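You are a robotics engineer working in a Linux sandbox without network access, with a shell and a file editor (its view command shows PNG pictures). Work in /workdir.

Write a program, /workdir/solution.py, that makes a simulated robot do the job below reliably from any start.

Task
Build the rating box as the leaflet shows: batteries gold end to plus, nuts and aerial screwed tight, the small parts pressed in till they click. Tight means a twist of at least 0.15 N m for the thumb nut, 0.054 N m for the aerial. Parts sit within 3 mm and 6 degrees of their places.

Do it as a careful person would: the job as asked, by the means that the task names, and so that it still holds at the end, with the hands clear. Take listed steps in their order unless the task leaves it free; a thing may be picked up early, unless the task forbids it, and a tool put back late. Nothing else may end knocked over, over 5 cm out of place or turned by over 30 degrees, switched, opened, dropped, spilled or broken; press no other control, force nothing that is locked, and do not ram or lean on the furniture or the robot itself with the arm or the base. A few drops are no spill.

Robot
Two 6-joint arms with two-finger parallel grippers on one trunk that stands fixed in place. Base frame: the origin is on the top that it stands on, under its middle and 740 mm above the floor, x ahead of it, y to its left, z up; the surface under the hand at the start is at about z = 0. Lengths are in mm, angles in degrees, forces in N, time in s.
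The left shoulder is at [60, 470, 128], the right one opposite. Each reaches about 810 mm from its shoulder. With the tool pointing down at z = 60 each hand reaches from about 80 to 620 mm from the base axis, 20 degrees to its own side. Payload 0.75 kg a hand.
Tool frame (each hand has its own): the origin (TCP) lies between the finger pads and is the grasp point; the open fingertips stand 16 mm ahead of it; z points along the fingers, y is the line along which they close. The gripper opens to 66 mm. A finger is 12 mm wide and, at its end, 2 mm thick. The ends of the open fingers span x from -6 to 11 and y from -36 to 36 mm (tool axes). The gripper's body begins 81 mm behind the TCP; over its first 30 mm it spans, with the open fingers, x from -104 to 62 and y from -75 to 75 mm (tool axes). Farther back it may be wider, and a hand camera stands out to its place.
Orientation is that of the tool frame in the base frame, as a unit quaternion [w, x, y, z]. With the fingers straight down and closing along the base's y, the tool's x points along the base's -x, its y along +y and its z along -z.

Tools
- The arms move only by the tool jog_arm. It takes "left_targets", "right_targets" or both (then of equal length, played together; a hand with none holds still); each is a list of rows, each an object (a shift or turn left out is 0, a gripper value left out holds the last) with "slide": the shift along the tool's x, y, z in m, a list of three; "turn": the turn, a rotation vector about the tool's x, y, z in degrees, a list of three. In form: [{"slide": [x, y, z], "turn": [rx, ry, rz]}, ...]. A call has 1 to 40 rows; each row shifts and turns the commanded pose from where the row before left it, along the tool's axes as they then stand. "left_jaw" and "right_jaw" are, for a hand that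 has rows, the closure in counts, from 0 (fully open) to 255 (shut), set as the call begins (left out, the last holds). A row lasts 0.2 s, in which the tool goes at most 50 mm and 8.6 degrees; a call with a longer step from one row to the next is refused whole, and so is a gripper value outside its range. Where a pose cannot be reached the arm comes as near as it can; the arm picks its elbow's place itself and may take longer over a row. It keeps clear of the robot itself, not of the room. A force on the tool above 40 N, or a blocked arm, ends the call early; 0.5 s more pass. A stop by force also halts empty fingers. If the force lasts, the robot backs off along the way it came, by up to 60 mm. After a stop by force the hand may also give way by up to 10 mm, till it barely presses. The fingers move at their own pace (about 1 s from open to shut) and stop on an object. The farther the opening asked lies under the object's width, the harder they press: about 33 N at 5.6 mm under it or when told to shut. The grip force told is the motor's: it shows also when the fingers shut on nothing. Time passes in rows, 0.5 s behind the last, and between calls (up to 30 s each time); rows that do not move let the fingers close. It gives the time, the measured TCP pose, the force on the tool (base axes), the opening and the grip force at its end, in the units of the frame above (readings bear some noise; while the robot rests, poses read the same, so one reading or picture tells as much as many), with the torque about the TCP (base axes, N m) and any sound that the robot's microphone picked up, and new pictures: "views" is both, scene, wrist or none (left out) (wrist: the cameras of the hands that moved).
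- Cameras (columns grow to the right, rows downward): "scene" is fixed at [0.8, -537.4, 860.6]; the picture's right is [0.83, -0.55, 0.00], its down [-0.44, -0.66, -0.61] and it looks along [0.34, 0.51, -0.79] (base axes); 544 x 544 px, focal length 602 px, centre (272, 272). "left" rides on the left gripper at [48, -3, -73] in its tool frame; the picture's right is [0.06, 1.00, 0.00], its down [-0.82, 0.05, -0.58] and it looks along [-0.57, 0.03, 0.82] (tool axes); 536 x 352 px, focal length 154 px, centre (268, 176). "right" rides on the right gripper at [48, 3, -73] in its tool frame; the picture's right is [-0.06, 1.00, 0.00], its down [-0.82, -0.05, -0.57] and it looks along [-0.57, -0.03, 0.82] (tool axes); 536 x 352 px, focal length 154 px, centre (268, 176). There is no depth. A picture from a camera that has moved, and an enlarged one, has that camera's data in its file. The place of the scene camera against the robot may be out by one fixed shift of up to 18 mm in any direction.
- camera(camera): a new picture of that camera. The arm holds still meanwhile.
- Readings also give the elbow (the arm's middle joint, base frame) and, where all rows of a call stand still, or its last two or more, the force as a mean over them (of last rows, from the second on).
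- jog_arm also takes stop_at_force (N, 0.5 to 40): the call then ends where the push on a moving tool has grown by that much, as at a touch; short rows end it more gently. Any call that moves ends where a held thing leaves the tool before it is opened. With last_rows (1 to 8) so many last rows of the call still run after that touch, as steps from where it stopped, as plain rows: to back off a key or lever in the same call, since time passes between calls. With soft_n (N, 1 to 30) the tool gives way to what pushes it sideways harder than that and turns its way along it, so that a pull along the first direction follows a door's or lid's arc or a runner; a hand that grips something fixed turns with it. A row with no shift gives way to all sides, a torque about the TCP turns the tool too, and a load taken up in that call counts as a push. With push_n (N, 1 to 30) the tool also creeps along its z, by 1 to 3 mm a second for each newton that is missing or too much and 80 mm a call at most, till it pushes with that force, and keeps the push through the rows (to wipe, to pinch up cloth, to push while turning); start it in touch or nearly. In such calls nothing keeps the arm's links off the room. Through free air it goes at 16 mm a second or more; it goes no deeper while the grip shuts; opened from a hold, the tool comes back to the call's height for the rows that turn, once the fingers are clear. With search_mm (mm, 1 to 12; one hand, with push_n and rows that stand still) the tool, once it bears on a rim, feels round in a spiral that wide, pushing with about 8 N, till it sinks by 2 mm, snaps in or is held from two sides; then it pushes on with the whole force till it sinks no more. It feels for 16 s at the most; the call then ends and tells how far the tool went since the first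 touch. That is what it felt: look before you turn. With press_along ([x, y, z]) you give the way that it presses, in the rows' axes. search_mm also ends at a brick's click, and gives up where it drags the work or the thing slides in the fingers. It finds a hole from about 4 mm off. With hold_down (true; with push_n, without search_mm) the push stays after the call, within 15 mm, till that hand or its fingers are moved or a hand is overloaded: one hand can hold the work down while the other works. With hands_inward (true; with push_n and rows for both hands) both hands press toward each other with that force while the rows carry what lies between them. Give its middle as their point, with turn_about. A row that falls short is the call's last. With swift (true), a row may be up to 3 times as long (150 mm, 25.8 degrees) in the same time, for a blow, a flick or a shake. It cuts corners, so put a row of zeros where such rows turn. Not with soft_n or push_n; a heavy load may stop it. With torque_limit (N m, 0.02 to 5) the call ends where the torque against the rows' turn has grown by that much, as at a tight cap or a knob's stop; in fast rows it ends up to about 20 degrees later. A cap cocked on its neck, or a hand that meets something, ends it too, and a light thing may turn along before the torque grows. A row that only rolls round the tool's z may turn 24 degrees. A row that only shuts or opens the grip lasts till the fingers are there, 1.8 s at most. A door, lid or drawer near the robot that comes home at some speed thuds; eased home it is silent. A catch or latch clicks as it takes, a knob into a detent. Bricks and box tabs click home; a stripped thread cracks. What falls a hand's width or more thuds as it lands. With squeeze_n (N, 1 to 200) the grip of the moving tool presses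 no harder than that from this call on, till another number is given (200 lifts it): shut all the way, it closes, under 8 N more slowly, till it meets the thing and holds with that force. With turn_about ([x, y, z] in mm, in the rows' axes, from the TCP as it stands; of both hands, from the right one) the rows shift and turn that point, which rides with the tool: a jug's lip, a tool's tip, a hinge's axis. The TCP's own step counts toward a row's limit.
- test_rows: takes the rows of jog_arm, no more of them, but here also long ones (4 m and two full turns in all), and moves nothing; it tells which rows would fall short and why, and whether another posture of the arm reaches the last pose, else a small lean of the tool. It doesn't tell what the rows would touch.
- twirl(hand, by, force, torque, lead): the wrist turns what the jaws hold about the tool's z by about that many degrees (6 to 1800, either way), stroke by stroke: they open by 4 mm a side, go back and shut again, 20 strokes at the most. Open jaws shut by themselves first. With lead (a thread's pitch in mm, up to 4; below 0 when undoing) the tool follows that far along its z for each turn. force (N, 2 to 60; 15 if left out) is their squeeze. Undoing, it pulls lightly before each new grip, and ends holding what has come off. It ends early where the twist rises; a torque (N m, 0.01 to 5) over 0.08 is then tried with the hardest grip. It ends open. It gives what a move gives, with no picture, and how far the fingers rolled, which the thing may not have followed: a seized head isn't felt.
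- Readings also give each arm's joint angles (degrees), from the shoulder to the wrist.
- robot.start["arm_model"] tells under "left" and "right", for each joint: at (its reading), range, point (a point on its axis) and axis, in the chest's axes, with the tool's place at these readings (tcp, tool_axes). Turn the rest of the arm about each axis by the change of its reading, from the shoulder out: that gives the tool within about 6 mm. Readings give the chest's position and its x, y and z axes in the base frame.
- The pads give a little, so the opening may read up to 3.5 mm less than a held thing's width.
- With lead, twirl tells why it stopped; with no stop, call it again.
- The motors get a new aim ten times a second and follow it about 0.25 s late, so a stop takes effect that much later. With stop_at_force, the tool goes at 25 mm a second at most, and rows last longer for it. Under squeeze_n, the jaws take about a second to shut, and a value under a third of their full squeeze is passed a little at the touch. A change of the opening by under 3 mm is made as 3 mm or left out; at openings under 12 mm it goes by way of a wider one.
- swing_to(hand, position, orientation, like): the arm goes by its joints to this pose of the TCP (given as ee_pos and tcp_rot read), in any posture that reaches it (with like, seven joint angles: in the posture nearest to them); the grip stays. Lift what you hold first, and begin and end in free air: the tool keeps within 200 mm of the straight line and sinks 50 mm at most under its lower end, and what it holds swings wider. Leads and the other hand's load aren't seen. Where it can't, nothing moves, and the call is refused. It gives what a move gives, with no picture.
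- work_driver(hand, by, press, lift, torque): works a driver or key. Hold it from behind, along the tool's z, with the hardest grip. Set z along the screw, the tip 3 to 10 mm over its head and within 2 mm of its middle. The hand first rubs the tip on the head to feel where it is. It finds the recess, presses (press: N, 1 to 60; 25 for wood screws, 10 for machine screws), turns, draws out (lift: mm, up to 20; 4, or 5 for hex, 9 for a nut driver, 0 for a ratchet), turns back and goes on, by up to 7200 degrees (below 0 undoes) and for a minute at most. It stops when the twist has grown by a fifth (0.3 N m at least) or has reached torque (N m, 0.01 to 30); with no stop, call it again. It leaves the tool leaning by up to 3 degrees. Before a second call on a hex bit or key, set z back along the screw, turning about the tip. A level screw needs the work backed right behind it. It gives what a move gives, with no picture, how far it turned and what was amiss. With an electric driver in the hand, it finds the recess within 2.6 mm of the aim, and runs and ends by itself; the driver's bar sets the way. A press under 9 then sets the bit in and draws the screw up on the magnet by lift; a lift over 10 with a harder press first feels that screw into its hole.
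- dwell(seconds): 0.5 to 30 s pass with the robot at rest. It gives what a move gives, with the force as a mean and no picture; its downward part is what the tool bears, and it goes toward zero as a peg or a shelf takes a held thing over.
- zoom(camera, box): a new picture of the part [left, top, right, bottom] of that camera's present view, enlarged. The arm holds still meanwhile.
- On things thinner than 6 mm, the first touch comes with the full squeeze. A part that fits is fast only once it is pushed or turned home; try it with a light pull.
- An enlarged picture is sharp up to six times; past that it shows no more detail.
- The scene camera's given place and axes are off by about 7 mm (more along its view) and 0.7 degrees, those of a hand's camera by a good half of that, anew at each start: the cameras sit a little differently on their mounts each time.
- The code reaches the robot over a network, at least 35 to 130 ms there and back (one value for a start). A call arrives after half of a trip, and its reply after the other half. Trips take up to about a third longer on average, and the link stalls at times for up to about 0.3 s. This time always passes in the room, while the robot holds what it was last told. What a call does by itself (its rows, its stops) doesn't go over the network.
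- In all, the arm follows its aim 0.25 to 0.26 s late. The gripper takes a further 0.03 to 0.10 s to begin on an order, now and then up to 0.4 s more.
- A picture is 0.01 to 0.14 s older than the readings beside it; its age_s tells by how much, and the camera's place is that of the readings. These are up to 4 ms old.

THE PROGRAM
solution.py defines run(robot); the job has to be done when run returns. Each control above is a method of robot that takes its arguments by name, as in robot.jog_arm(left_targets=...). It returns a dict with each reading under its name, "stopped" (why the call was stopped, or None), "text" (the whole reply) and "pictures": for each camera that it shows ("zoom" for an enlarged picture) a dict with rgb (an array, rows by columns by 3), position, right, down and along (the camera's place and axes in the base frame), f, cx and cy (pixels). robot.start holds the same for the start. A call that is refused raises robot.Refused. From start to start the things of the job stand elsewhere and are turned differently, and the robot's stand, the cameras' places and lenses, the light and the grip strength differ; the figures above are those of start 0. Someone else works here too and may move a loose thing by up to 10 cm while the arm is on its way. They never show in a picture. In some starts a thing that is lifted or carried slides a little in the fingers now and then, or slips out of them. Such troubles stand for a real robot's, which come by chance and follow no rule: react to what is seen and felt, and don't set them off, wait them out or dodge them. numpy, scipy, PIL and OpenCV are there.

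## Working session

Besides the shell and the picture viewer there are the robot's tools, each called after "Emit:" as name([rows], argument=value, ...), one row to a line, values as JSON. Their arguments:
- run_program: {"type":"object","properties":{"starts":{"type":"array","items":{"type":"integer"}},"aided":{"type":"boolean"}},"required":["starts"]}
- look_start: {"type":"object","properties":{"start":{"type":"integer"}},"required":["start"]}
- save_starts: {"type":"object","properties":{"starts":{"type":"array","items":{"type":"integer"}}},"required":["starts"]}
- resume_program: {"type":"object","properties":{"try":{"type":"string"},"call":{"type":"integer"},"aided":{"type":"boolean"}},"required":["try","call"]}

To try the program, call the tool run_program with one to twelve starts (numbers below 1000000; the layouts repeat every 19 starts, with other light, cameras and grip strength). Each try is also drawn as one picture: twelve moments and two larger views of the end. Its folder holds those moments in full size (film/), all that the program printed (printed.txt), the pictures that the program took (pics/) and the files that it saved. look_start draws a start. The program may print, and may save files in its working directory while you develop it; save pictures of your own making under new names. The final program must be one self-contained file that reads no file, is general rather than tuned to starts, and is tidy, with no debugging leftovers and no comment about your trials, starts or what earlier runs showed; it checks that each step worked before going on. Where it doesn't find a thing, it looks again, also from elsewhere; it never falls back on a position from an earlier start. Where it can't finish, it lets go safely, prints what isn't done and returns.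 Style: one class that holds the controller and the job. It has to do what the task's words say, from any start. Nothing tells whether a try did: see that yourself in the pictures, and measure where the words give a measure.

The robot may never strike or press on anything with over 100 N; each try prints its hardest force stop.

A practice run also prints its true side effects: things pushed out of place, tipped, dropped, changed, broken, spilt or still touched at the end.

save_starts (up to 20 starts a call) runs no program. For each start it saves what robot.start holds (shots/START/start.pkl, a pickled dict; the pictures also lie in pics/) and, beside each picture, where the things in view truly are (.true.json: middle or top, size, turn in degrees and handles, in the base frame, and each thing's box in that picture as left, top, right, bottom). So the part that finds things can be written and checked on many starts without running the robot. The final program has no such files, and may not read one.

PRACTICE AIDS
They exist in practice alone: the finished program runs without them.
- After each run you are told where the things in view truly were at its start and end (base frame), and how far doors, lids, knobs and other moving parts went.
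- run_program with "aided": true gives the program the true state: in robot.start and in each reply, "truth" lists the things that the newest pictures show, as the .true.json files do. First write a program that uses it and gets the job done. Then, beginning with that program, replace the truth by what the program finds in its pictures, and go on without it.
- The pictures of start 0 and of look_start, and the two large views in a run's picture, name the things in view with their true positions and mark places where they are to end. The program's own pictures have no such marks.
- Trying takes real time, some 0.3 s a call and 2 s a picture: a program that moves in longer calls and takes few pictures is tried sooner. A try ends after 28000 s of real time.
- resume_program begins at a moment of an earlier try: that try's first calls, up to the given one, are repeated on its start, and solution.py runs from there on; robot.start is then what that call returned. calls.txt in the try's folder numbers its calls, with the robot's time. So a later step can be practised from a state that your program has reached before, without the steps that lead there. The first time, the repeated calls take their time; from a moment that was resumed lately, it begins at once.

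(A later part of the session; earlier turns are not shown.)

```bash
cd /workdir; cat src/h_handle.py
```

```text
    # ------------------------------------------------------------ taking and putting down

    def box_of(self, thing):
        return carry(self.where(thing), corners(*bounds(thing.shape)))

    def close_look(self, hand, thing, margin):
        """Measures a thing on the table from near by, unless other things hide it from there."""
        before = self.snapshot()
        for shift, turn in ((2.5, 2), (10, 10)):
            self.loosen(thing, on_table(thing.kind, shift, turn) * np.array([1, 1, 0, 0, 0, 1]))
            picture = self.look_at(hand, self.box_of(thing), margin + shift)
            if self.track(picture, thing, 0.2):
                return
        self.restore(before)
        if self.track(picture, thing, 0.2 if thing.kind in LARGE else 0.6) == 0:
            self.lose(thing)
            raise RuntimeError(f"the {thing.kind} is not where it was")

    def sink_to(self, hand, tool):
        """Goes down to a pose's height, making up for what friction holds back."""
        self.send(hand, self.aims_along(hand, self.line_to(hand, tool)), pace=6)
        for _ in range(3):
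            short = (self.where(hand) - tool)[2, 3]
            if short < 0.8 or self.arms[hand].force[2] > 5:
                break
            aim = shifted(tool_at(hand, self.arms[hand].aim), z=-short)
            self.send(hand, [joints_at(hand, aim, self.arms[hand].aim)], pace=3)

    def clasp(self, hand, thing, within=3.0):
        """Shuts the fingers on a thing that lies between them. Gives whether they met it at its width."""
        arm, held = self.arms[hand], inverse(self.where(hand)) @ self.where(thing)
        span = span_of(thing.kind, inverse(held))
        self.set_jaws(hand, 0, rest=3)
        if arm.opening < 3 or abs(arm.opening - np.ptp(span) + 1.4) > within:
            self.set_jaws(hand, max(np.ptp(span), arm.opening) + JAW_SLACK, rest=2)
            return False
        self.put(thing, hand, shifted(held, y=-span.mean()), (1.2, 0.3, 1.0, 1, 1, 1.5))
        arm.load = thing
        return True

    def pick(self, thing, move):
        """Takes a thing from where it lies."""
        def over(lift):
            """The tool's pose so far above the grip, on the most upright way along which the fingers slide past the thing."""
            tool = self.where(thing) @ move.grip
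            up = (0, 0, 1) - tool[2, 1] * tool[:3, 1]
            return shifted(tool, *lift * up / up[2])

        hand, narrow = move.hand, width_of(thing.kind, move.grip) + JAW_SLACK
        if thing.parent is not None:
            self.put(thing, None, move.start, LYING_LOOSE)
        thing.pose = thing.lay = move.start
        thing.attempts.append((hand, over(0)[:3, :3]))
        above = min(self.box_of(thing)[:, 2].max() - carry(over(0), (0, 0, FINGERTIP))[2] + 6, 28)
        cramped = math.isinf(self.strain(hand, over(above), self.room(but=(thing,)), self.body(FULL_OPENING)))
        self.park(OTHER[hand])
        self.travel(hand, over(STANDOFF), opening=narrow if cramped else FULL_OPENING)
        self.close_look(hand, thing, 22)
        self.settle(hand, over(above), 2.0)
        self.close_look(hand, thing, 8)
        self.settle(hand, over(above), 0.6, opening=narrow)
        self.sink_to(hand, over(0))
        if not self.clasp(hand, thing):
            thing.decoys.append(middle_of(thing.shape, thing.pose))
            self.lose(thing, fell=thing.kind in LARGE and thing.pose[2, 2] < 0.995)
            raise RuntimeError(f"the fingers missed the {thing.kind}")
        cloud = carry(self.where(thing), bulk_of(thing.shape))
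        self.rise(hand, np.clip((self.room()[2][cells_of(cloud)] - cloud[:, 2]).max() + 20, STANDOFF, 2 * STANDOFF), pace=15)

    def tool_for(self, thing, goal):
        """The tool's pose that brings the held thing to a goal."""
        return goal @ inverse(thing.pose)

    def check_grip(self, picture, thing):
        """Measures how a thing sits in the fingers: much as before, unless it fits far better as having turned or slid."""
        before = self.snapshot()
        options = [(0.0, before)]
        for handicap, deviations in ((0.0, (0.7, 0.1, 0.7, 0.3, 0.7, 0.3)), (0.15, (0.7, 0.1, 0.7, 0.5, 12, 0.5)), (0.4, (4, 0.3, 4, 1, 8, 1))):
            if cheapest(options)[0] < 2 * handicap - 1.1:
                break
            self.loosen(thing, deviations, (0, 0, HOLDS[thing.kind][0]))
            if thing.kind == "lens" and thing.pose[2, 2] < 0:  # the outline of its dome does not tell how it leans
                self.pin(slice(thing.slot.start + 3, thing.slot.stop))
            options.append((handicap - (self.track(picture, thing, 0.1) or 0), self.snapshot()))
            self.restore(before)
        self.restore(cheapest(options)[1])

    def let_go(self, hand, thing, parent, placed, deviations):
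        """Opens the fingers and comes to rest above the thing."""
        above = shifted(self.where(hand), z=30)
        self.relax(hand, 5 * (parent is not None and thing.kind in CLICKING))  # a light pull would undo the click
        self.arms[hand].load = None
        self.put(thing, parent, placed, deviations)
        slack = 16 if parent is self.board else 9  # a finger that rubs on its way up would lift the board
        self.set_jaws(hand, self.arms[hand].opening + slack, rest=2)
        self.anchor(hand)
        self.rise(hand, 30, pace=10)
        if norm((self.where(hand) - above)[:2, 3]) > 6:
            self.settle(hand, above, 3)

    def set_down(self, hand, thing, goal):
        """Puts the held thing on the table."""
        self.travel(hand, shifted(self.tool_for(thing, goal), z=STANDOFF))
        self.check_grip(self.look_at(hand, self.box_of(thing)), thing)
        self.settle(hand, shifted(self.tool_for(thing, goal), z=10), 2)
        self.press(hand, 4, 10)
        self.let_go(hand, thing, None, shifted(goal, *(self.where(thing) - goal)[:2, 3]), on_table(thing.kind, 3, 3))
        self.rise(hand, bounds(thing.shape)[1][2])

    def receive(self, taker, thing, grip):
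        """Closes in on a thing that the other hand holds out. Pictures tell where it is sideways, and a touch how far off."""
        def close_in(back, doubt):
            self.loosen(thing, (doubt, doubt, 0, 0, 0, 0))
            if not self.track(self.look_at(taker, self.box_of(thing), 4 + 3 * doubt, 5), thing, 0.2):
                raise RuntimeError(f"the {taker} camera does not show the {thing.kind}")
            self.settle(taker, self.where(thing) @ grip @ pose(z=-back), 0.8 + back / 20)

        close_in(35, 10)
        close_in(20, 2)
        self.set_jaws(taker, 0, rest=3)
        self.send(taker, [], rest=14, push_n=4)
        tip = carry(inverse(self.where(thing)) @ self.where(taker), (3, 0, FINGERTIP))
        thing.pose = thing.pose @ pose(z=tip[2] - bounds(thing.shape)[1][2])
        self.arms[taker].lead = np.zeros(6)
        self.anchor(taker)
        self.glide(taker, self.line_to(taker, self.where(taker) @ pose(z=-15)), pace=8)
        self.set_jaws(taker, FULL_OPENING, rest=3)
        close_in(4, 2)
        close_in(0, 1)
        if not self.clasp(taker, thing, 1.5):
            raise RuntimeError(f"the {taker} hand missed the {thing.kind}")

    def hand_over(self, giver, thing):
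        """Passes a thing that is held by its foot to the other hand, which takes it by its head."""
        taker = OTHER[giver]
        grips = [pose(rz=heading(inverse(thing.pose)) + turn) @ upright_grip(thing.kind) for turn in (90, -90)]
        placed, grip = self.meeting(giver, inverse(thing.pose), grips)
        for hand, tool in ((giver, self.tool_for(thing, placed)), (taker, placed @ grip @ pose(z=-70))):
            self.travel(hand, pointing_down(270, SIDE[hand] * 200, 260))
            self.travel(hand, tool, opening=FULL_OPENING if hand == taker else None)
        self.check_grip(self.look_at(giver, self.box_of(thing)), thing)
        before = self.snapshot()
        thing.cover = finger_blocks(self.arms[giver].opening, thing.pose)
        try:
            overlap = max(block.high[2] for block in thing.cover) - carry(grip, (0, 0, FINGERTIP))[2]
            if overlap > 9 + 1.2 * (width_of(thing.kind, grip) - 16):
                raise RuntimeError(f"the {thing.kind} sits too deep in the fingers")
            self.receive(taker, thing, shifted(grip, z=np.clip(overlap - 4, 0, 2.5)))
        except RuntimeError:
            thing.cover = []
            self.restore(before)
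            self.set_jaws(taker, FULL_OPENING, rest=3)
            self.back_away(taker)
            if self.holder(thing):
                self.put_aside(thing)
            raise
        thing.cover, held = [], thing.pose
        self.restore(before)
        self.put(thing, taker, held, (1.5, 0.3, 2.5, 0, 0, 0))
        self.arms[giver].load = None
        self.set_jaws(giver, FULL_OPENING, rest=3)
        self.back_away(giver)
        self.travel(taker, pointing_down(240, SIDE[taker] * 300, 260))
        self.check_grip(self.look_at(taker, self.box_of(thing), zoom=4), thing)

    def put_aside(self, thing):
        """Puts a held thing on free table."""
        hand, room = self.holder(thing), self.room()
        best = cheapest(self.placing(thing, hand, inverse(thing.pose), stop, room) for stop in self.stopovers(thing, self.where(thing), room))
        if math.isinf(best[0]):
            raise RuntimeError(f"there is no room to put the {thing.kind} down")
        self.set_down(hand, thing, best[1])

    def back_away(self, hand):
        self.glide(hand, self.line_to(hand, self.where(hand) @ pose(z=-60)), pace=15)
        self.park(hand)

    # ------------------------------------------------------------ fitting

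    def offset(self, thing, base, seat):
        """How far a thing is from its seat, along the base axes, and how far it leans."""
        placed, goal = self.where(thing), self.where(base) @ seat
        axis = 2 if thing.kind in ROUND else slice(3)
        return (placed - goal)[:3, 3], math.degrees(np.abs(placed - goal)[:3, axis].max())

    def measure_base(self, picture, base):
        """Measures the box, which may have shifted on the table."""
        root = self.root(base)
        for shift, turn in ((0.4, 0.1), (8, 3)):
            self.loosen(root, (shift, shift, 0, 0, 0, turn))
            if self.track(picture, base, 0.05) != 0:
                return
        root.last_pose, self.box_adrift = self.where(root), True
        raise RuntimeError(f"the {base.kind} is not where it was")

    def rehearse(self, thing, move):
        """Measures the chassis from the pose in which the hand will hide it with this thing."""
        hand, chassis = move.hand, self.chassis
        tool = shifted(move.goal @ move.grip, z=ENTRIES[thing.kind][0] + 3.5)
        on_chassis = inverse(self.where(chassis)) @ tool
        self.park(OTHER[hand])
        self.travel(hand, shifted(tool, z=STANDOFF), opening=FULL_OPENING)
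        for within in (None, 3, 2):
            if within:
                self.settle(hand, self.where(chassis) @ on_chassis, within)
            self.measure_base(self.look_at(hand, carry(self.where(hand), [(60, 0, 50), (-150, 0, 50)]), 36, 2), chassis)
        self.rehearsal = hand, self.arms[hand].q, inverse(self.where(hand)) @ self.where(chassis)
        self.rise(hand, STANDOFF)

    def recall(self):
        """Puts the estimate of the chassis where the rehearsal saw it."""
        (hand, q, seen), self.rehearsal = self.rehearsal, None
        arm = self.arms[hand]
        now, arm.q = arm.q, q
        self.chassis.pose = self.where(hand) @ seen
        arm.q = now

    def sight(self, hand, thing, base, seat):
        """Measures the held thing, and what it goes onto, in one picture."""
        around = carry(self.where(base) @ seat, corners((-20, -20, 0), (20, 20, 0)))
        ahead = carry(self.where(hand), [(70, 0, 40), (3, 0, 12), (-20, 0, 16)])
        picture = self.look_at(hand, np.vstack([ahead, around]), 3, 2.0)
        self.check_grip(picture, thing)
        if thing is not self.hood:
            self.measure_base(picture, base)

    def hover(self, hand, thing, base, seat, within, aside=(0, 0)):
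        """Brings the held thing to just above its seat."""
        tool = shifted(self.tool_for(thing, self.where(base) @ seat), *aside, ENTRIES[thing.kind][0] + 3.5)
        self.settle(hand, tool, within, bounds(thing.shape)[1][0])

    def gauge(self, hand, thing, base, seat):
        """Sees the offset and lean of a thing while it is pressed and the arm flexes; the estimate stays as it is."""
        before, felt = self.snapshot(), self.offset(thing, base, seat)[0]
        self.loosen(self.root(base), (1, 1, 3, 0.3, 0.3, 0.2))
        self.sight(hand, thing, base, seat)
        seen, lean = self.offset(thing, base, seat)
        self.restore(before)
        return np.append(seen[:2], max(seen[2], felt[2])), lean  # either height errs on the low side

    def push_in(self, hand, thing, base, seat, search):
        """Sets the held thing down on its place and pushes it in. Gives whether it is in, and how far off it first touched."""
        rim, rest = ENTRIES[thing.kind]
        low = min((rim + rest) / 2, rim - 2.5, rest + 5)
        surely_low = SURELY_IN.get(thing.kind, low)
        farthest = 10 if thing is self.hood else 4  # under the hood the chassis may shift unseen

        def measure(limit):
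            miss, lean = (np.zeros(3), 0) if self.clicked else self.gauge(hand, thing, base, seat)
            return miss, -3 < miss[2] < limit and norm(miss[:2]) < farthest and lean < 9

        self.press(hand, 5, 11)
        first, entered = measure(surely_low)
        caught = entered
        if not entered and norm(first[:2]) < search + 1:
            caught = "it sank" in (self.press(hand, 8, rows=2, search_mm=search)["stopped"] or "")
            miss, entered = measure(low if caught else surely_low)
            caught |= thing.kind in ROUND and norm(miss[:2]) < 2
        if thing.kind in CLICKING and (entered or caught):
            for force in (10, 15, 20):
                if not self.clicked:
                    self.press(hand, force)
            entered = measure(surely_low)[1]
        return entered, first

    def insert(self, hand, thing, base, seat):
        """Sets the held thing into its place, with a new look and aim after each miss. Gives whether it went in."""
        self.travel(hand, shifted(self.tool_for(thing, self.where(base) @ seat), z=STANDOFF))
        self.sight(hand, thing, base, seat)
        self.hover(hand, thing, base, seat, 2.5)
        if self.rehearsal:
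            self.recall()
        aside, self.clicked = np.zeros(2), False
        for search in (5, 6, 8) if thing is self.hood else (2.5, 2.5, 3, 3, 4):
            self.sight(hand, thing, base, seat)
            self.hover(hand, thing, base, seat, 0.6, aside)
            before = self.offset(thing, base, seat)[0]
            entered, miss = self.push_in(hand, thing, base, seat, search)
            if entered:
                return True
            aside = 0.7 * np.clip(before - miss, -1.5, 1.5)[:2]
            self.relax(hand)
            self.rise(hand, max(ENTRIES[thing.kind][0] + 6 - self.offset(thing, base, seat)[0][2], 6), pace=6)
        self.rise(hand, STANDOFF)
        return False

    def inspect(self, hand, thing, base, seat):
        """Measures a thing that was let go in its place, if need be from farther off. Gives its offset and lean."""
        for last in (False, False, True):
            if last:
                self.rise(hand, 15 + bounds(thing.shape)[1][2] / 2)
                self.glide(hand, self.line_to(hand, self.where(hand) @ pose(x=15)), pace=10)
            picture = self.look_at(hand, self.box_of(thing), 25, 2.5)
            if thing is self.hood:
                self.loosen(self.chassis, (3, 3, 0, 0, 0, 0.5))
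            else:
                self.measure_base(picture, base)
            if self.track(picture, thing, 0.1):
                return self.offset(thing, base, seat)
            self.loosen(thing, (2.5, 2.5, 2.5, 7, 7, 3))
        self.lose(thing, fell=True)
        raise RuntimeError(f"the {thing.kind} did not stay in its place")

    def thumb(self, hand, thing, force):
        """Presses on the highest part of a thing with the shut fingertips."""
        placed = self.where(thing)
        ends = [(0, 0, -14), (0, 0, 14)] if thing.kind == "battery" else [(0, 0, bounds(thing.shape)[1][2])]
        point = max(carry(placed, ends), key=lambda each: each[2]) + (0, 0, 7 * (thing.kind == "battery"))
        tool = self.where(hand)
        tool = shifted(tool, *point - carry(tool, (3.5, 0, FINGERTIP)))
        self.set_jaws(hand, 0, rest=2)
        self.settle(hand, shifted(tool, z=6), 1.0)
        for each in (8, force):
            self.press(hand, each)
        self.relax(hand)
        self.rise(hand, 20, pace=10)
        self.set_jaws(hand, 3 * JAW_SLACK, rest=2)

    def secure(self, hand, thing, base, seat):
        """Sees to it that a thing which was let go in its place sits right."""
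        for force in (20, 30, None):
            miss, lean = self.inspect(hand, thing, base, seat)
            highest, steepest = (2.3, 3) if thing is self.board else (3, 8 if self.clicked else 4.5)
            sits = norm(miss[:2]) < 2.5 and miss[2] < highest and lean < steepest
            if sits and (self.clicked or thing.kind not in CLICKING or not force):
                self.put(thing, base, seat, (0.2, 0.2, 0.2, 0.1, 0.1, 0.05))
                thing.fitted, thing.seen_from = True, (hand, inverse(self.where(base)) @ self.where(hand))
                if thing is self.hood:
                    thing.shape = SHAPES["closed box"]
                return
            if norm(miss[:2]) > 4 or thing.kind not in CLICKING or not force:
                break
            self.thumb(hand, thing, force)
            self.put(thing, base, seat, JUST_SET)
        self.put(thing, None, self.where(thing), LYING_LOOSE)
        raise RuntimeError(f"the {thing.kind} does not sit right")

    def look_over(self, thing):
        """Checks that a part which lies loose in its place has stayed there, from where it was seen to sit right."""
        base, seat = next(step[1:] for step in self.begun if step[0] is thing)
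        hand, tool = thing.seen_from
        self.park(OTHER[hand])
        self.travel(hand, shifted(self.where(base) @ tool, z=30), opening=FULL_OPENING)
        self.measure_base(self.look_at(hand, self.box_of(thing), 25, 2.5), base)
        self.settle(hand, self.where(base) @ tool, 3)
        thing.fitted = False
        self.put(thing, base, seat, (1, 1, 3, 4, 4, 2))
        self.secure(hand, thing, base, seat)

    def roll_range(self, hand):
        """How far the wrist can roll back and forth from where it is, with the hand clear of everything."""
        tool, room, points = self.where(hand), self.room(), gripper_points(30)
        ends = []
        for turns in np.outer((-1, 1), np.arange(20, 111, 10)):
            clouds = np.array([carry(tool @ pose(rz=turn), points[points[:, 2] < -60]) for turn in turns])
            free = (clearance(room, clouds, 10) >= 8) & (np.abs(self.arms[hand].q[5] - SIDE[hand] * turns) < 155)
            ends.append(turns[max(np.append(free, False).argmin() - 1, 0)])
        return ends

    def run_down(self, hand, thing, opening, by):
        """Turns a thing on its thread, stroke by stroke, till it resists. Gives how far it was turned."""
        arm, (twist, pitch, step) = self.arms[hand], THREADS[thing.kind]
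        start, end = self.roll_range(hand)[::int(np.sign(by))]
        middle, turned, at = arm.q[5], 0, 0
        while abs(turned) < abs(by):
            stopped = self.roll(hand, end - at, step, 0, torque_limit=0.05 + twist / 3 if by > 0 else 1.0)
            stroke = SIDE[hand] * (middle - arm.q[5]) - at
            turned, at = turned + stroke, at + stroke
            if stopped or arm.opening < opening - 14:
                break
            self.send(hand, [joints_at(hand, tool_at(hand, arm.aim) @ pose(z=pitch * stroke / 360), arm.aim)], opening=opening)
            self.roll(hand, start - at, 22, opening)
            at = start
        self.set_jaws(hand, opening, rest=3)
        self.roll(hand, -at, 22, opening)
        return turned

    def tighten(self, hand, thing, opening):
        """Turns a thing on in small steps while the wrist feels the twist. Gives the highest twist that it held."""
        def felt_after_step(jaws):
            self.roll(hand, 2.5, 2.5, jaws)
            return self.arms[hand].torque[2]

        self.roll(hand, -20, 22, opening)
        friction = np.mean([felt_after_step(opening) for _ in range(4)])
        felt, twist = [felt_after_step(0), felt_after_step(0)], 0
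        while len(felt) < 10 and twist < THREADS[thing.kind][0] + 0.06:
            felt.append(felt_after_step(0))
            twist = max(twist, np.mean(felt[-3:]) - friction)
        self.set_jaws(hand, opening, rest=3)
        return twist

    def screw(self, hand, thing, base, seat, height):
        """Turns a thing that stands on its thread till it is down and tight, centring the fingers anew for each bout."""
        enough, pitch, _ = THREADS[thing.kind]
        grip = pose(rz=heading(inverse(self.where(base) @ seat) @ self.where(hand)) + 180) @ upright_grip(thing.kind)
        opening = width_of(thing.kind, grip) + 8
        resisted, stuck = False, 0
        self.arms[hand].load = None
        self.put(thing, base, shifted(seat, z=height), (0.3, 0.3, 1, 0.5, 0.5, 0))
        for bout in range(12):
            twist, turned, before = 0, 0, height
            self.relax(hand)
            if resisted and height < 2:
                twist, resisted = self.tighten(hand, thing, opening), False
            else:
                by = -500 if stuck == 2 else 1300
                turned = self.run_down(hand, thing, opening, by)
                resisted = 0 <= turned < by
            self.put(thing, base, shifted(seat, z=max(height - pitch * turned / 360, 0)), (0.3, 0.3, 1, 0.5, 0.5, 0))
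            self.loosen(self.root(base), (1.5, 1.5, 0, 0, 0, 0.5))
            self.anchor(hand)
            self.glide(hand, self.line_to(hand, shifted(self.where(thing) @ grip, z=16)), pace=6)
            height = max(self.inspect(hand, thing, base, seat)[0][2], 0)
            if twist > enough + (0.045 if bout < 5 else 0.025) and height < 2:
                thing.fitted = True
                self.rise(hand, bounds(thing.shape)[1][2], pace=10)
                return
            stuck = (stuck + 1) % 3 if height > max(before - 0.7, 2) else 0
            self.settle(hand, self.where(thing) @ grip, 0.6)
        raise RuntimeError(f"the {thing.kind} does not get tight")

    def come_back(self, hand, thing, base, seat, grip):
        """Returns to a thing that was left in its place before it was made fast, and finishes with it."""
        self.put(thing, base, shifted(seat, z=2), (0.4, 0.4, 3, 0.5, 0.5, 0.1))
        self.park(OTHER[hand])
        self.travel(hand, shifted(self.where(thing) @ grip, z=70), opening=width_of(thing.kind, grip) + 9)
        for above in (50, 25):
            self.settle(hand, shifted(self.where(thing) @ grip, z=above), 1.5)
            height = max(self.inspect(hand, thing, base, seat)[0][2], 0)
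        if thing.kind in THREADS:
            self.settle(hand, self.where(thing) @ grip, 0.6)
            self.screw(hand, thing, base, seat, height)
        else:
            self.secure(hand, thing, base, seat)
```

```bash
cd /workdir; cat src/i_job.py; sed -n 1,199p src/a_head.py
```

```text
    # ------------------------------------------------------------ the job

    def advance(self, thing, base, seat):
        """Makes the next move that brings a thing nearer to its seat."""
        if self.box_adrift:
            self.find(self.chassis)
        if thing.pose is None:
            self.find(thing)
        move = self.plan(thing, self.where(base) @ seat)
        hand = move.hand
        target = inverse(self.where(base)) @ move.goal if move.final else None
        if not self.holder(thing):
            miss, lean = self.offset(thing, base, seat)
            there = norm(miss[:2]) < 7 and lean < 10 if thing.kind in THREADS else thing is self.hood and norm(miss) < 3 and lean < 3
            if move.final and (there or thing.parent is base):
                self.come_back(hand, thing, base, target, move.grip)
                return
            on_chassis = (np.abs(inverse(self.where(self.chassis)) @ self.where(thing))[:2, 3] < (200, 60)).all()
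            self.rehearsal = None
            if move.final and thing.kind in ("board", "hood") and not on_chassis:
                if thing is self.hood:
                    self.look_over(self.board)
                self.rehearse(thing, move)
            self.pick(thing, move)
            if on_chassis and thing is self.hood:
                self.put_aside(thing)
                return
        if move.goal is None:
            self.hand_over(hand, thing)
        elif not move.final:
            self.set_down(hand, thing, move.goal)
            del thing.attempts[-1:]
        elif not self.insert(hand, thing, base, target):
            self.put_aside(thing)
            self.lose(thing)
            raise RuntimeError(f"the {thing.kind} would not go in")
        elif thing.kind in THREADS:
            self.screw(hand, thing, base, target, ENTRIES[thing.kind][1])
        else:
            self.let_go(hand, thing, base, target, (0.4, 0.4, 1, 0.3, 0.3, 0.1) if thing is self.hood else JUST_SET)
            self.secure(hand, thing, base, target)

    def back_off(self, hand):
        """Lifts a hand clear of whatever it may be touching."""
        self.anchor(hand)
        if self.where(hand)[2, 3] < 130:
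            self.send(hand, self.aims_along(hand, self.line_to(hand, shifted(self.where(hand), z=40))), pace=15)
            self.anchor(hand)

    def install(self, kind, base, seat):
        """Does one step of the leaflet, starting over from the present state after each setback."""
        spare = [thing for thing in self.things if thing.kind == kind and not thing.fitted]
        goal = (self.where(base) @ seat)[:3, 3]
        thing = min(spare, key=lambda each: math.inf if each.pose is None else norm(self.where(each)[:3, 3] - goal))
        self.begun.append((thing, base, seat))
        troubled = []
        for _ in range(14):
            try:
                while troubled:
                    self.back_off(troubled.pop())
                self.advance(*next(step for step in self.begun if not step[0].fitted))
            except (RuntimeError, self.robot.Refused) as setback:
                print(f"{kind}: {setback}")
                troubled = list(SIDE)
            if thing.fitted:
                return
        raise RuntimeError(f"the {kind} could not be fitted")

    def leave(self, hand):
        """Puts down what the hand holds, on free table or else right below it, and takes the hand out of the way."""
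        thing = self.arms[hand].load
        try:
            self.back_off(hand)
            if thing is not None:
                self.put_aside(thing)
        except (RuntimeError, self.robot.Refused):
            if self.arms[hand].load is not None:
                self.anchor(hand)
                for _ in range(4):
                    self.press(hand, 4, 25)
                self.let_go(hand, thing, None, self.where(thing), (3, 3, 3, 5, 5, 5))
        self.park(hand)

    def run(self):
        try:
            for hand in SIDE:
                self.calibrate(hand)
            self.survey()
            for kind, base, seat in STEPS:
                self.install(kind, getattr(self, base), seat)
        except (RuntimeError, self.robot.Refused) as failure:
            print(f"Giving up: {failure}")
        for hand in SIDE:
            try:
                self.leave(hand)
            except (RuntimeError, self.robot.Refused) as failure:
                print(f"The {hand} hand is not parked: {failure}")
        missing = [thing.kind for thing in self.things[1:] if not thing.fitted]
        print(f"Not fitted: {', '.join(missing)}." if missing else "The rating box is built.")


def run(robot):
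    RatingBox(robot).run()
"""Builds the rating box with two soft arms, guided by the cameras on the hands."""
import functools
import itertools
import math
from types import SimpleNamespace

import cv2
import numpy as np
from scipy.linalg import block_diag
from scipy.spatial.transform import Rotation

# Lengths are in mm, angles in degrees, forces in N. Poses are 4 x 4 matrices.

# ---------------------------------------------------------------- poses


def rotation(vector):
    """The rotation matrix of a rotation vector."""
    return cv2.Rodrigues(np.radians(np.asarray(vector, float)))[0]


def turn_of(matrix):
    """The rotation vector of a rotation matrix or pose."""
    return Rotation.from_matrix(matrix[:3, :3]).as_rotvec(degrees=True)


def pose(x=0.0, y=0.0, z=0.0, rx=0.0, ry=0.0, rz=0.0):
    """A shift together with a rotation vector."""
    out = np.eye(4)
    out[:3, :3] = rotation((rx, ry, rz))
    out[:3, 3] = x, y, z
    return out


def twist_of(matrix):
    """The six numbers that pose() makes this pose from."""
    return np.concatenate([matrix[:3, 3], turn_of(matrix)])


def inverse(matrix):
    out = np.eye(4)
    out[:3, :3] = matrix[:3, :3].T
    out[:3, 3] = -out[:3, :3] @ matrix[:3, 3]
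    return out


def carry(matrix, points):
    return np.asarray(points, float) @ matrix[:3, :3].T + matrix[:3, 3]


def shifted(matrix, x=0.0, y=0.0, z=0.0):
    """The pose moved along the base axes."""
    return pose(x, y, z) @ matrix


def heading(matrix):
    return math.degrees(math.atan2(matrix[1, 0], matrix[0, 0]))


def wrap(angle):
    return (angle + 180.0) % 360.0 - 180.0


def norm(vector):
    return float(np.linalg.norm(vector))


def cheapest(options):
    """The option with the lowest cost, which is the first item of each."""
    return min(options, key=lambda option: option[0], default=(math.inf,))


def pointing_down(x, y, z, yaw=0.0, pitch=0.0):
    """A tool pose with the fingers down; pitch leans it about the closing axis."""
    return pose(x, y, z, rz=yaw) @ pose(ry=180.0 + pitch)


# ---------------------------------------------------------------- the arms

SIDE = {"left": 1.0, "right": -1.0}
OTHER = {"left": "right", "right": "left"}
SHOULDER = {"left": np.array([60.0, 470.0, 128.0]), "right": np.array([60.0, -470.0, 128.0])}
UPPER_ARM = (59.55, 300.0)
FOREARM = 300.0
WRIST_TO_TCP = 199.7
JOINT_LOW = np.array([-170.0, -100.0, 20.0, -170.0, -100.0, -168.0])
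JOINT_HIGH = np.array([170.0, 67.0, 172.0, 170.0, 122.0, 168.0])
FRICTION = np.array([0.35, 0.68, 0.33, 0.12, 0.12, 0.38])  # lag of a moving joint behind its aim
SAG = np.array([0.0, 0.13, 0.08, 1.0, 1.5, 0.0])  # degrees for each N m of weight
GIVE = np.array([0.75, 0.17, 0.28, 0.75, 0.6, 1.0])  # degrees for each N m that a push adds
FULL_OPENING = 66.0
FINGERTIP = 16.0


def arm_frames(hand, q):
    """The tool's pose at these joint angles, and a point and the direction of each axis."""
    side = SIDE[hand]
    shoulder = SHOULDER[hand]
    waist = rotation((0, 0, -side * q[0]))
    elbow = shoulder + waist @ rotation((0, q[1], 0)) @ (UPPER_ARM[0], 0, UPPER_ARM[1])
    forearm = waist @ rotation((0, q[1] + q[2] - 90, 0))
    wrist = elbow + FOREARM * forearm[:, 0]
    rolled = forearm @ rotation((-side * q[3], 0, 0))
    palm = rolled @ rotation((0, q[4], 0)) @ rotation((-side * q[5], 0, 0))
    tool = np.eye(4)
    tool[:3, :3] = palm[:, ::-1] * (-1, 1, 1)
    tool[:3, 3] = wrist + WRIST_TO_TCP * palm[:, 0]
    points = np.array([shoulder, shoulder, elbow, wrist, wrist, wrist])
    axes = np.array([(0, 0, -side), waist[:, 1], waist[:, 1], -side * forearm[:, 0],
                     rolled[:, 1], -side * palm[:, 0]])
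    return tool, points, axes


def tool_at(hand, q):
    return arm_frames(hand, q)[0]


def joints_at(hand, tool, near=None):
    """The elbow-up joint angles for a tool pose, or None if it is too far."""
    side = SIDE[hand]
    x, y, z = tool[:3, 3] - WRIST_TO_TCP * tool[:3, 2] - SHOULDER[hand]
    upper = math.hypot(*UPPER_ARM)
    span = math.sqrt(x * x + y * y + z * z)
    if not 20.0 < span < upper + FOREARM:
        return None
    lift = math.atan2(z, math.hypot(x, y))
    at_shoulder = math.acos((upper ** 2 + span ** 2 - FOREARM ** 2) / (2 * upper * span))
    at_wrist = math.acos((FOREARM ** 2 + span ** 2 - upper ** 2) / (2 * FOREARM * span))
    q1 = -side * math.degrees(math.atan2(y, x))
    q2 = math.degrees(math.atan2(UPPER_ARM[1], UPPER_ARM[0]) - lift - at_shoulder)
    q3 = math.degrees(at_wrist - lift) + 90 - q2
    forearm = rotation((0, 0, -side * q1)) @ rotation((0, q2 + q3 - 90, 0))
    palm = forearm.T @ (tool[:3, 2::-1] * (1, 1, -1))
    q4 = -side * math.degrees(math.atan2(palm[1, 0], -palm[2, 0]))
    q5 = math.degrees(math.acos(np.clip(palm[0, 0], -1, 1)))
    q6 = -side * math.degrees(math.atan2(palm[0, 1], palm[0, 2]))
    q = np.array([q1, q2, q3, q4, q5, q6])
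    if near is not None:
        flipped = np.array([q1, q2, q3, wrap(q4 + 180), -q5, wrap(q6 + 180)])
        q = min((q, flipped), key=lambda option: norm(wrap(option - near)))
        q = near + wrap(q - near)
    return q


def weight_torques(hand, q):
    """What the arm's own weight puts on each joint, in N m."""
    tool, points, axes = arm_frames(hand, q)
    masses = ((0.8, 0.3 * points[1] + 0.7 * points[2], 2), (0.75, 0.45 * points[2] + 0.55 * points[3], 3),
              (0.9, carry(tool, (-15, 0, -105)), 6))
    torques = np.zeros(6)
    for mass, centre, joints in masses:
        arms = (centre - points[:joints]) / 1000
        torques[:joints] += 9.81 * mass * (arms[:, 0] * axes[:joints, 1] - arms[:, 1] * axes[:joints, 0])
    return torques


def joint_effects(hand, q):
    """How the tool shifts and turns, in base axes, for a degree at each joint."""
    tool, points, axes = arm_frames(hand, q)
    return np.vstack([np.radians(np.cross(axes, tool[:3, 3] - points)).T, axes.T])


def read_joints(hand, reply):
    """The joint angles that agree best with the rounded readings of joints and tool."""
    q = np.delete(np.array(reply[hand + "_joint angles"], float), 2)
    w, x, y, z = reply[hand + "_tcp_rot"]
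    tool = tool_at(hand, q)
    turn = turn_of(Rotation.from_quat([x, y, z, w]).as_matrix() @ tool[:3, :3].T)
    miss = np.concatenate([reply[hand + "_ee_pos"] - tool[:3, 3], turn])
    weights = np.array([0.5, 0.5, 0.5, 0.9, 0.9, 0.9])
    effects = joint_effects(hand, q) * weights[:, None]
    return q + np.linalg.solve(effects.T @ effects + np.eye(6), effects.T @ (miss * weights))


def levered(effects, offset):
    """Shifts and turns of a frame, as they show at a point this far from its origin."""
    return np.vstack([effects[:3] + np.radians(np.cross(effects[3:].T, offset)).T, effects[3:]])


def rows_between(hand, start, end, pace):
    """The rows of jog_arm that lead straight from one set of joint angles to another."""
    count = 1
    while True:
        tools = [tool_at(hand, q) for q in np.linspace(start, end, count + 1)]
        steps = np.array([twist_of(inverse(one) @ two) for one, two in zip(tools, tools[1:])])
        excess = max(np.linalg.norm(steps[:, :3], axis=1).max() / pace, np.linalg.norm(steps[:, 3:], axis=1).max() / 8.3)
        if excess <= 1:
            return [{"slide": (step[:3] / 1000).tolist(), "turn": step[3:].tolist()} for step in steps]
        count = math.ceil(count * excess)


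def jaw_counts(opening):
    return int(np.clip(255 * (1 - opening / FULL_OPENING), 0, 255))


def camera_pose(shot):
    out = pose(*shot["position"])
    out[:3, :3] = Rotation.from_matrix(np.array([shot["right"], shot["down"], shot["along"]], float).T).as_matrix()
    return out
```

```bash
cd /workdir; grep -n "ENTRIES\|SURELY_IN\|HOLDS\|CLICKING\|THREADS" src/b_shapes.py; sed -n '/^HOLDS/,/^def /p' src/b_shapes.py; cat dev/devbox.py; cat lg.sh; cat build.sh
```

```text
237:HOLDS = {"hood": (31, (2, 0, 2)), "board": (1, (3, 0, 11)), "battery": (0, (3, 0, 12.5)), "radio": (11, (3, 0, 11.5)),
241:ENTRIES = {"battery": (10.5, 5.5), "board": (6, 0), "radio": (6, 3.5), "buzzer": (5.5, 1), "hood": (15, 0), "nut": (11.2, 7),
243:SURELY_IN = {"aerial": 2.5, "radio": 1.8}  # heights under which these are in; above them it takes a search to tell
244:CLICKING = ("battery", "radio", "buzzer", "knob", "lens") + BUTTON_COLOURS
247:THREADS = {"nut": (0.15, 1.25, 22.0), "aerial": (0.054, 1.0, 6.0)}
263:    height, pad = HOLDS[kind]
293:    height, pad = HOLDS[kind]
HOLDS = {"hood": (31, (2, 0, 2)), "board": (1, (3, 0, 11)), "battery": (0, (3, 0, 12.5)), "radio": (11, (3, 0, 11.5)),
         "buzzer": (10, (3, 0, 11)), "nut": (12.6, (1, 0, 8)), "knob": (10, (3, 0, 10)), "lens": (12.5, (3, 0, 15)),
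         "aerial": (24, (1.3, 0, 12)), **{colour: (16, (3, 0, 14)) for colour in BUTTON_COLOURS}}
# How far above its seat each part first meets its base, and how far above it a loose part comes to rest once it is in.
ENTRIES = {"battery": (10.5, 5.5), "board": (6, 0), "radio": (6, 3.5), "buzzer": (5.5, 1), "hood": (15, 0), "nut": (11.2, 7),
           "knob": (11.5, 1), "lens": (5.2, 1), "aerial": (9.3, 3), **{colour: (11, 2) for colour in BUTTON_COLOURS}}
SURELY_IN = {"aerial": 2.5, "radio": 1.8}  # heights under which these are in; above them it takes a search to tell
CLICKING = ("battery", "radio", "buzzer", "knob", "lens") + BUTTON_COLOURS
PASSABLE = ("radio", "buzzer", "nut", "knob", "lens") + BUTTON_COLOURS  # from hand to hand
# For each screwed part: the twist that counts as tight (N m), the thread's pitch, and the degrees a row at which it is run down.
THREADS = {"nut": (0.15, 1.25, 22.0), "aerial": (0.054, 1.0, 6.0)}
PITCHES = (0, -10, 10, -15, 15, -20, 20, -26, -32, 35, -44, -55)


def variants(kind, placed):
"""dev only: logging subclass, checkpoints"""
import sys; sys.path[:0]=['/workdir']
import re, pickle, os, time, traceback
from box import *
from harness import Log
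from PIL import Image, ImageDraw
def overlay(b,pic,things=None,text=''):
    im=(255*(pic.rgb.clip(0,255)/255)**.75).astype(np.uint8)
    im[cv2.morphologyEx(pic.free.astype(np.uint8),cv2.MORPH_GRADIENT,np.ones((2,2)))>0]=(0,200,255)
    eye=pic.camera[:3,3]
    for t in things or b.known():
        W=b.where(t); L=outline(t.shape,carry(inverse(W),eye),max(.3,3*norm(W[:3,3]-eye)/pic.focus)); P=carry(W,L[:,:3])
        if not len(P) or not in_view(pic,P).any(): continue
        r,c,i=pixel_at(pic.free,project(pic,P[~b.blocked(pic,P,t,W)])); im[r[i],c[i]]=(255,0,255)
    im=Image.fromarray(im); ImageDraw.Draw(im).text((3,3),text,fill=(255,255,0)); return im
KIND={'rating box chassis':'chassis','circuit board':'board','rating box hood':'hood','radio module':'radio','thumb nut':'nut','volume knob':'knob','lamp lens':'lens'}
kind_of=lambda n:KIND.get(n,n.split()[0])
class Dev(RatingBox):
    npic=0; keep=False; truth=()
    def __getstate__(s): return {k:v for k,v in s.__dict__.items() if k not in('robot','pic')}
    def log(s,*a):
        with open('log.txt','a') as f: print(s.robot.n,*a,file=f)
    def save(s,name):
        s.calls=s.robot.n; pickle.dump(s,open(name+'.pkl','wb')); s.log('SAVED',name)
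    def take_in(s,reply):
        s.reply=reply
        if reply['stopped'] or reply.get('heard') or 'strokes' in reply: s.log('REPLY',reply['stopped'],reply.get('heard'),reply.get('fingers rolled',''))
        r=super().take_in(reply)
        return r
    def shoot(s,hand,box=None):
        reply = s.robot.zoom(camera=hand, box=box) if box else s.robot.camera(camera=hand)
        s.truth=reply.get('truth',()); s.npic+=1
        s.pic=s.develop(hand, next(iter(reply["pictures"].values()))); s.pic.n=s.npic; s.pic.notes=''
        s.draw(s.pic); return s.pic
    def draw(s,pic): os.makedirs('ov',exist_ok=True); overlay(s,pic,text=f'{pic.n} {pic.hand} {pic.notes}').save(f'ov/{pic.n:03d}.jpg',quality=88)
    def match(s,*a): s.lastmatch=r=super().match(*a); return r
    def track(s,pic,thing,*a,**k):
        before=s.against_camera(pic,thing)[0]; before=inverse(pic.camera)@before; s.lastshare=None
        r=super().track(pic,thing,*a,**k)
        if r is not None:
            after=s.against_camera(pic,thing)[0]; d=twist_of(inverse(pose(*after[:3,3]))@after@inverse(pic.camera@before)@pose(*after[:3,3]))
            s.log(f' pic{pic.n} {thing.kind} {bool(r)} score {s.lastmatch.score:.2f} share {s.lastmatch.share:.2f} moved',d.round(1))
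            pic.notes+=f' {thing.kind}:{int(bool(r))}'; s.draw(pic)
            if s.keep and norm((after-pic.camera)[:3,3])<260:
                os.makedirs('tr',exist_ok=True); pickle.dump((SimpleNamespace(rgb=pic.rgb.astype(np.float16),free=pic.free,focus=pic.focus,centre=pic.centre,camera=pic.camera.copy()),after,thing.parent if isinstance(thing.parent,str) else None),open(f'tr/{pic.n:03d}_{thing.kind}.pkl','wb'))
        return r
    def check_grip(s,pic,th):
        p=th.pose; super().check_grip(pic,th); d=twist_of(th.pose@inverse(p)); m=carry(th.pose,(0,0,HOLDS[th.kind][0]))-carry(p,(0,0,HOLDS[th.kind][0]))
        if norm(m)>2 or norm(d[3:])>3: s.log('SLID',th.kind,m.round(1),d[3:].round(),'pic',pic.n,'tilt',round(math.degrees(math.acos(min(1,abs(s.where(th)[2,2]))))),'true',[t['tilt'] for t in s.truth if kind_of(t['name'])==th.kind])
    def settle(s,hand,tool,*a,**k):
        n=s.robot.n; r=super().settle(hand,tool,*a,**k); W=s.where(hand)
        s.log(' settle',s.robot.n-n,(W-tool)[:3,3].round(1),turn_of(W@inverse(tool)).round(1)); return r
    cur=None
    def truez(s,th):
        T=[t for t in s.truth if kind_of(t['name'])==th.kind and norm(np.subtract(t['centre'],s.where(th)[:3,3])[:2])<30] if th.pose is not None else []
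        return [(t['centre'][2],t['tilt']) for t in T]
    def off(s):
        if not s.cur or len(s.cur)!=3: return ''
        th,base,seat=s.cur
        if th.pose is None or s.root(base).pose is None: return 'lost'
        G=s.where(base)@seat; W=s.where(th); C=s.where(s.chassis)[:3,:3]
        return f'off {(C.T@(W-G)[:3,3]).round(1)} lean {s.offset(th,base,seat)[1]:.1f}'
    def plan(s,thing,*a,**k):
        t=time.time(); m=super().plan(thing,*a,**k); G=m.goal
        s.log(f'PLAN {thing.kind} {m.hand} cost {m.cost:.1f} final {m.final} from',m.start[:3,3].round(),'to',None if G is None else G[:3,3].round(),f'pitch {math.degrees(math.acos(min(1,-(m.start@m.grip)[2,2]))):.0f} {time.time()-t:.0f}s'); s.move=m; return m
    def clasp(s,hand,thing,*a):
        r=super().clasp(hand,thing,*a); s.log(f'CLASP {thing.kind} {r} open {s.arms[hand].opening} pad',carry(thing.pose,(0,0,HOLDS[thing.kind][0])).round(1)); return r
    drops=hdrops=(); span=(0.2,0.6)
    def weigh(s,pictures,th):
        z=th.pose[2,3]; t0=th.pose[2,2]; r=super().weigh(pictures,th); deg=lambda c:round(math.degrees(math.acos(np.clip(c,-1,1))))
        s.log('WEIGH',f'z {z:.0f} tilt {deg(t0)} ->',middle_of(th.shape,th.pose).round(),deg(th.pose[2,2]),round(r,2)); return r
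    def travel(s,hand,tool,**k):
        th=s.arms[hand].load
        if th is None or s.step not in s.drops: return super().travel(hand,tool,**k)
        s.drops=[d for d in s.drops if d!=s.step]; rb=s.robot; key=hand+'_targets'; n=np.random.default_rng(rb.n).integers(2,6)
        class Once:
            def __getattr__(_,a): return getattr(rb,a)
            def jog_arm(_,**kw):
                s.robot=rb; rows=kw[key]; n=max(2,int(len(rows)*np.random.default_rng(rb.n).uniform(*s.span))-2); rb.jog_arm(**{key:rows[:n]}); r=rb.jog_arm(**{key:rows[n:n+2]+[{}]*3,hand+'_jaw':0}); s.take_in(r); s.lose(th,True); s.setbacks=getattr(s,'setbacks',0)-1
                s.log('DROPPED',th.kind,'from',th.last_pose[:3,3].round()); raise RuntimeError('dropped')
        s.robot=Once(); super().travel(hand,tool,**k)
    def find(s,th):
        n=s.npic
        try: super().find(th)
        finally:
            T=[(t['centre'],t['tilt']) for t in s.robot.camera(camera='scene').get('truth',[])+list(s.truth) if kind_of(t['name'])==th.kind]
            s.log('FOUND',th.kind,None if th.pose is None else (middle_of(th.shape,s.where(th)).round().tolist(),round(math.degrees(math.acos(np.clip(s.where(th)[2,2],-1,1))))),f'pics {n+1}-{s.npic}','true',sorted(set(map(str,T))))
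    def sightings(s,pictures,wanted,astray,tries):
        r=super().sightings(pictures,wanted,astray,tries)
        if astray:
            o={}
            for a,k,p in r: o.setdefault((round(math.degrees(math.acos(np.clip(p[2,2],-1,1)))),tuple((middle_of(SHAPES[k],p)/(30,30,20)).round())),(round(float(a),2),middle_of(SHAPES[k],p).round().astype(int).tolist()))
            s.log('SIGHTED' if tries==1 else 'EXAMINE',[p.n for p in pictures],[(v[0],k[0],v[1]) for k,v in o.items()][:4])
        return r
    def insert(s,hand,thing,base,seat):
        s.cur=thing,base,seat; r=super().insert(hand,thing,base,seat); return r
    def hover(s,hand,thing,base,seat,within,*a):
        super().hover(hand,thing,base,seat,within,*a)
        if within>1 and s.step in s.hdrops:
            s.hdrops=[d for d in s.hdrops if d!=s.step]; g=np.random.default_rng(s.robot.n+int(s.arms[hand].q[0]*10)); far=g.random()<.5
            d=np.append(g.normal(0,7 if far else 1.5,2),g.uniform(0,25) if far else 0); W=s.where(hand)
            if far: s.rise(hand,d[2]+3)
            s.glide(hand,s.line_to(hand,shifted(W,*d)@pose(rz=g.normal(0,2 if far else .3))),pace=8)
            s.lose(thing,True); s.set_jaws(hand,s.arms[hand].opening+8,rest=3); s.setbacks=getattr(s,'setbacks',0)-1
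            s.log('DROPPED',thing.kind,'off',d.round()); raise RuntimeError('dropped')
        if within<1: s.log('HOVER',s.off(),'pad',carry(thing.pose,(0,0,HOLDS[thing.kind][0])).round(1),'q',s.arms[hand].q.round(),'truetilt',[t['tilt'] for t in s.truth if kind_of(t['name'])==thing.kind])
    def gauge(s,*a):
        m=super().gauge(*a); s.log('GAUGE',(s.where(s.chassis)[:3,:3].T@m[0]).round(1),f'lean {m[1]:.0f} pic',s.npic,'true',s.truez(a[1])); return m
    def press(s,hand,force,rows=8,**k):
        r=super().press(hand,force,rows,**k)
        s.log(f'PUSH {force} {"search" if "search_mm" in k else ""}',s.off(),'F',s.arms[hand].force,'open',s.arms[hand].opening,'click' if s.clicked else '',*re.findall(r'since the first touch.*',r['text'])); return r
    def receive(s,taker,thing,grip):
        z=thing.pose[2,3]; s.log('RECEIVE held',thing.pose[:3,3].round(1),'grip z',grip[2,3].round(1)); 
        try: super().receive(taker,thing,grip)
        finally: s.log('RECEIVED',thing.parent,s.lastheld)
    def loosen(s,thing,d,*a):
        if getattr(thing,'cover',0): s.lastheld=thing.pose[:3,3].round(1); s.log(' held',s.lastheld)
        super().loosen(thing,d,*a)
    lastheld=None
    def set_down(s,hand,thing,goal):
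        s.cur=None; s.log('SETDOWN',thing.kind,goal[:3,3].round()); super().set_down(hand,thing,goal)
    def let_go(s,hand,thing,*a):
        W=s.where(hand); z=s.where(thing)[2,3]; super().let_go(hand,thing,*a); s.log('LETGO z',round(z,1),'rose',(s.where(hand)-W)[:3,3].round(1))
    def inspect(s,hand,thing,base,seat):
        r=super().inspect(hand,thing,base,seat); s.log('INSPECT',s.off(),'pic',s.npic,'true',s.truez(thing)); return r
    def look_over(s,th):
        s.log('LOOKOVER'); s.cur=next(x for x in s.begun if x[0] is th); super().look_over(th)
    def roll(s,hand,by,step,opening,**k):
        r=super().roll(hand,by,step,opening,**k); s.felt=getattr(s,'felt',[])+[s.arms[hand].torque[2]]; return r
    def run_down(s,hand,*a):
        s.felt=[]; W=s.where(hand); r=super().run_down(hand,*a); s.log('RUNDOWN',round(r),np.array(s.felt),'from z',W[2,3].round(1),'drift',(s.where(hand)-W)[:3,3].round(1)); return r
    def tighten(s,hand,*a):
        s.felt=[]; W=s.where(hand); r=super().tighten(hand,*a); s.log('TIGHTEN',round(r,3),np.array(s.felt),'from z',W[2,3].round(1),'drift',(s.where(hand)-W)[:3,3].round(1)); return r
    def advance(s,*a):
        try: super().advance(*a)
        except (RuntimeError,s.robot.Refused):
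            s.setback(); raise
    def setback(s):
        s.log('SETBACK',traceback.format_exc().strip().split('\n')[-1],[f.name for f in traceback.extract_tb(sys.exc_info()[2]) if 'box.py' in f.filename and 'devbox' not in f.filename][2:]); s.setbacks=getattr(s,'setbacks',0)+1
        s.save(f'setback{s.robot.n}')
        if s.setbacks>s.patience: raise SystemError('too many setbacks')
    patience=6; stop=99
    def install(s,kind,base,seat):
        i=sum(t.fitted for t in s.things)
        if i>=s.stop: raise SystemError('stop')
        s.step=i; s.cur=None
        if s.skip: s.setbacks=0
        s.log(f'STEP {i} {kind}')
        try: super().install(kind,base,seat)
        except SystemError:
            if not s.skip or kind in('board','hood'): raise
            for h in SIDE: s.leave(h)
            th=[t for t in s.things if t.kind==kind and not t.fitted][0]; th.fitted=True; s.log('SKIPPED',kind)
        s.log('TRUE',tell(s,kind)); s.save(f'done{i}')
    skip=False; step=-1
    def survey(s):
        super().survey(); s.log('SURVEY gains',[round(float(a.red_gain),2) for a in s.arms.values()],'leaflet',len(s.fixtures)>3,'missing',[t.kind for t in s.things if t.pose is None]); s.save('surveyed')
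def refresh(b):
    b.fixtures[:3]=[(SHAPES["mast"], pose())] + [(SHAPES["arm base"], pose(*at[:2])) for at in SHOULDER.values()]
    for a in b.arms.values(): vars(a).setdefault('red_gain',1.0)
    for t in b.things:
        t.shape=SHAPES['closed box' if t.kind=='hood' and t.fitted else t.kind]; vars(t).setdefault('attempts',[]); vars(t).setdefault("lay",pose())
    return b
def resume(robot,path):
    b=pickle.load(open('/workdir/runs/'+path+'.pkl','rb')); b.robot=Log(robot); b.robot.n=b.calls; open('offset','w').write(str(b.calls)); b.setbacks=0
    vars(b).setdefault('rehearsal',None); vars(b).setdefault('box_adrift',False); b.clicked=False
    for a in b.arms.values(): vars(a).setdefault('torque',np.zeros(3))
    for t in b.things:
        vars(t).setdefault("cover",[]); vars(t).setdefault("lay",pose()); vars(t).setdefault("decoys",[]); vars(t).setdefault('last_pose',pose(*vars(t).get('last_place',(300,0,0)))); vars(t).setdefault('fell',False)
    for t in b.things: vars(t).setdefault('seen_from',None)
    if b.board.fitted and b.board.seen_from is None:
        best=min((b.strain(h,shifted(b.where(b.board)@pose(rz=r)@upright_grip('board'),z=30),b.room(),b.body(66)),h,r) for h in SIDE for r in (0,180))
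        b.board.seen_from=best[1],b.board.pose@pose(rz=best[2],z=30)@upright_grip('board')
    vars(b).setdefault('begun',[(t,t.parent,t.pose) for t in b.things if t.fitted]); b.begun=[x for x in b.begun if x[0].fitted]
    return refresh(b)
def tell(b,*kinds):
    """true pose of things relative to the true chassis"""
    T=b.robot.camera(camera='scene').get('truth',[])+list(b.truth)
    T=list({(t['name'],round(t['centre'][0]/9),round(t['centre'][1]/9)):t for t in T[::-1]}.values())
    ch=[t for t in T if 'chassis' in t['name']]
    if not ch: return ''
    C=pose(*ch[-1]['centre'][:2],0,rz=ch[-1]['yaw']); s=f"chassis {ch[-1]['centre'][:2]} {ch[-1]['yaw']}"
    for t in T:
        if kind_of(t['name']) in kinds and abs(carry(inverse(C),t['centre'])[1])<40: s+=f" | {kind_of(t['name'])} {carry(inverse(C),t['centre']).round()} yaw {wrap(t['yaw']-heading(C)):.0f} tilt {t['tilt']}"
    return s
def go(robot,path=None,**k):
    t0=time.time(); c0=time.process_time(); b=resume(robot,path) if path else Dev(Log(robot)); vars(b).update(k)
    try:
        if path:
            if 'setback' in path:
                for h in list(SIDE)[::-1]: b.back_off(h)
            for kind,base,seat in STEPS[sum(t.fitted for t in b.things):]: b.install(kind,getattr(b,base),seat)
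            for h in SIDE: b.park(h)
        else: b.run()
    except SystemError: pass
    except Exception: b.log("CRASH",traceback.format_exc()[-700:])
    b.log('END',sum(t.fitted for t in b.things),'fitted, setbacks',getattr(b,'setbacks',0),'pics',b.npic,f'wall {time.time()-t0:.0f} robot {b.robot.t:.0f} cpu {time.process_time()-c0:.0f}'); b.log('FINAL',tell(b,*KINDS[1:]))
def auto(robot,paths,**k):
    """resume whichever checkpoint has this moment's time"""
    for p in paths:
        run=p.split('/')[0]; n=pickle.load(open('/workdir/runs/'+p+'.pkl','rb')).calls
        off=int(open(f'/workdir/runs/{run}/offset').read()) if 0 else 0
        t=float(open(f'/workdir/runs/{run}/calls.txt').read().split('\n')[n-1].split()[1])
        if abs(t-robot.start.get('time_s',t if 'time_s' not in robot.start and len(paths)==1 else -9))<.3: return go(robot,p,**k)
        if 'time_s' not in robot.start:
            b=pickle.load(open('/workdir/runs/'+p+'.pkl','rb'))
            T=[x for x in robot.start.get('truth',[]) if 'chassis' in x['name']]
            if T and norm(np.subtract(T[0]['centre'][:2],b.where(b.chassis)[:2,3]))<15: return go(robot,p,**k)
    print('no match',list(robot.start))
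#!/bin/bash
# usage: lg.sh RUN [from-step] [to-step] [-a]
f=/workdir/runs/$1/log.txt
awk -v a=${2:-0} -v b=${3:-99} -v all=$4 '$2=="STEP"{s=$3; on=1} (on||a==0)&&s>=a&&s<=b&&(all!=""||($0!~/ pic[0-9]+ .*True| settle |SAVED|REPLY None snap/)){print}' $f | sed 's/  */ /g; s/\[ /[/g; s/ \]/]/g' | cut -c1-190
#!/bin/bash
cd /workdir; cat src/[a-z]_*.py > box.py
```

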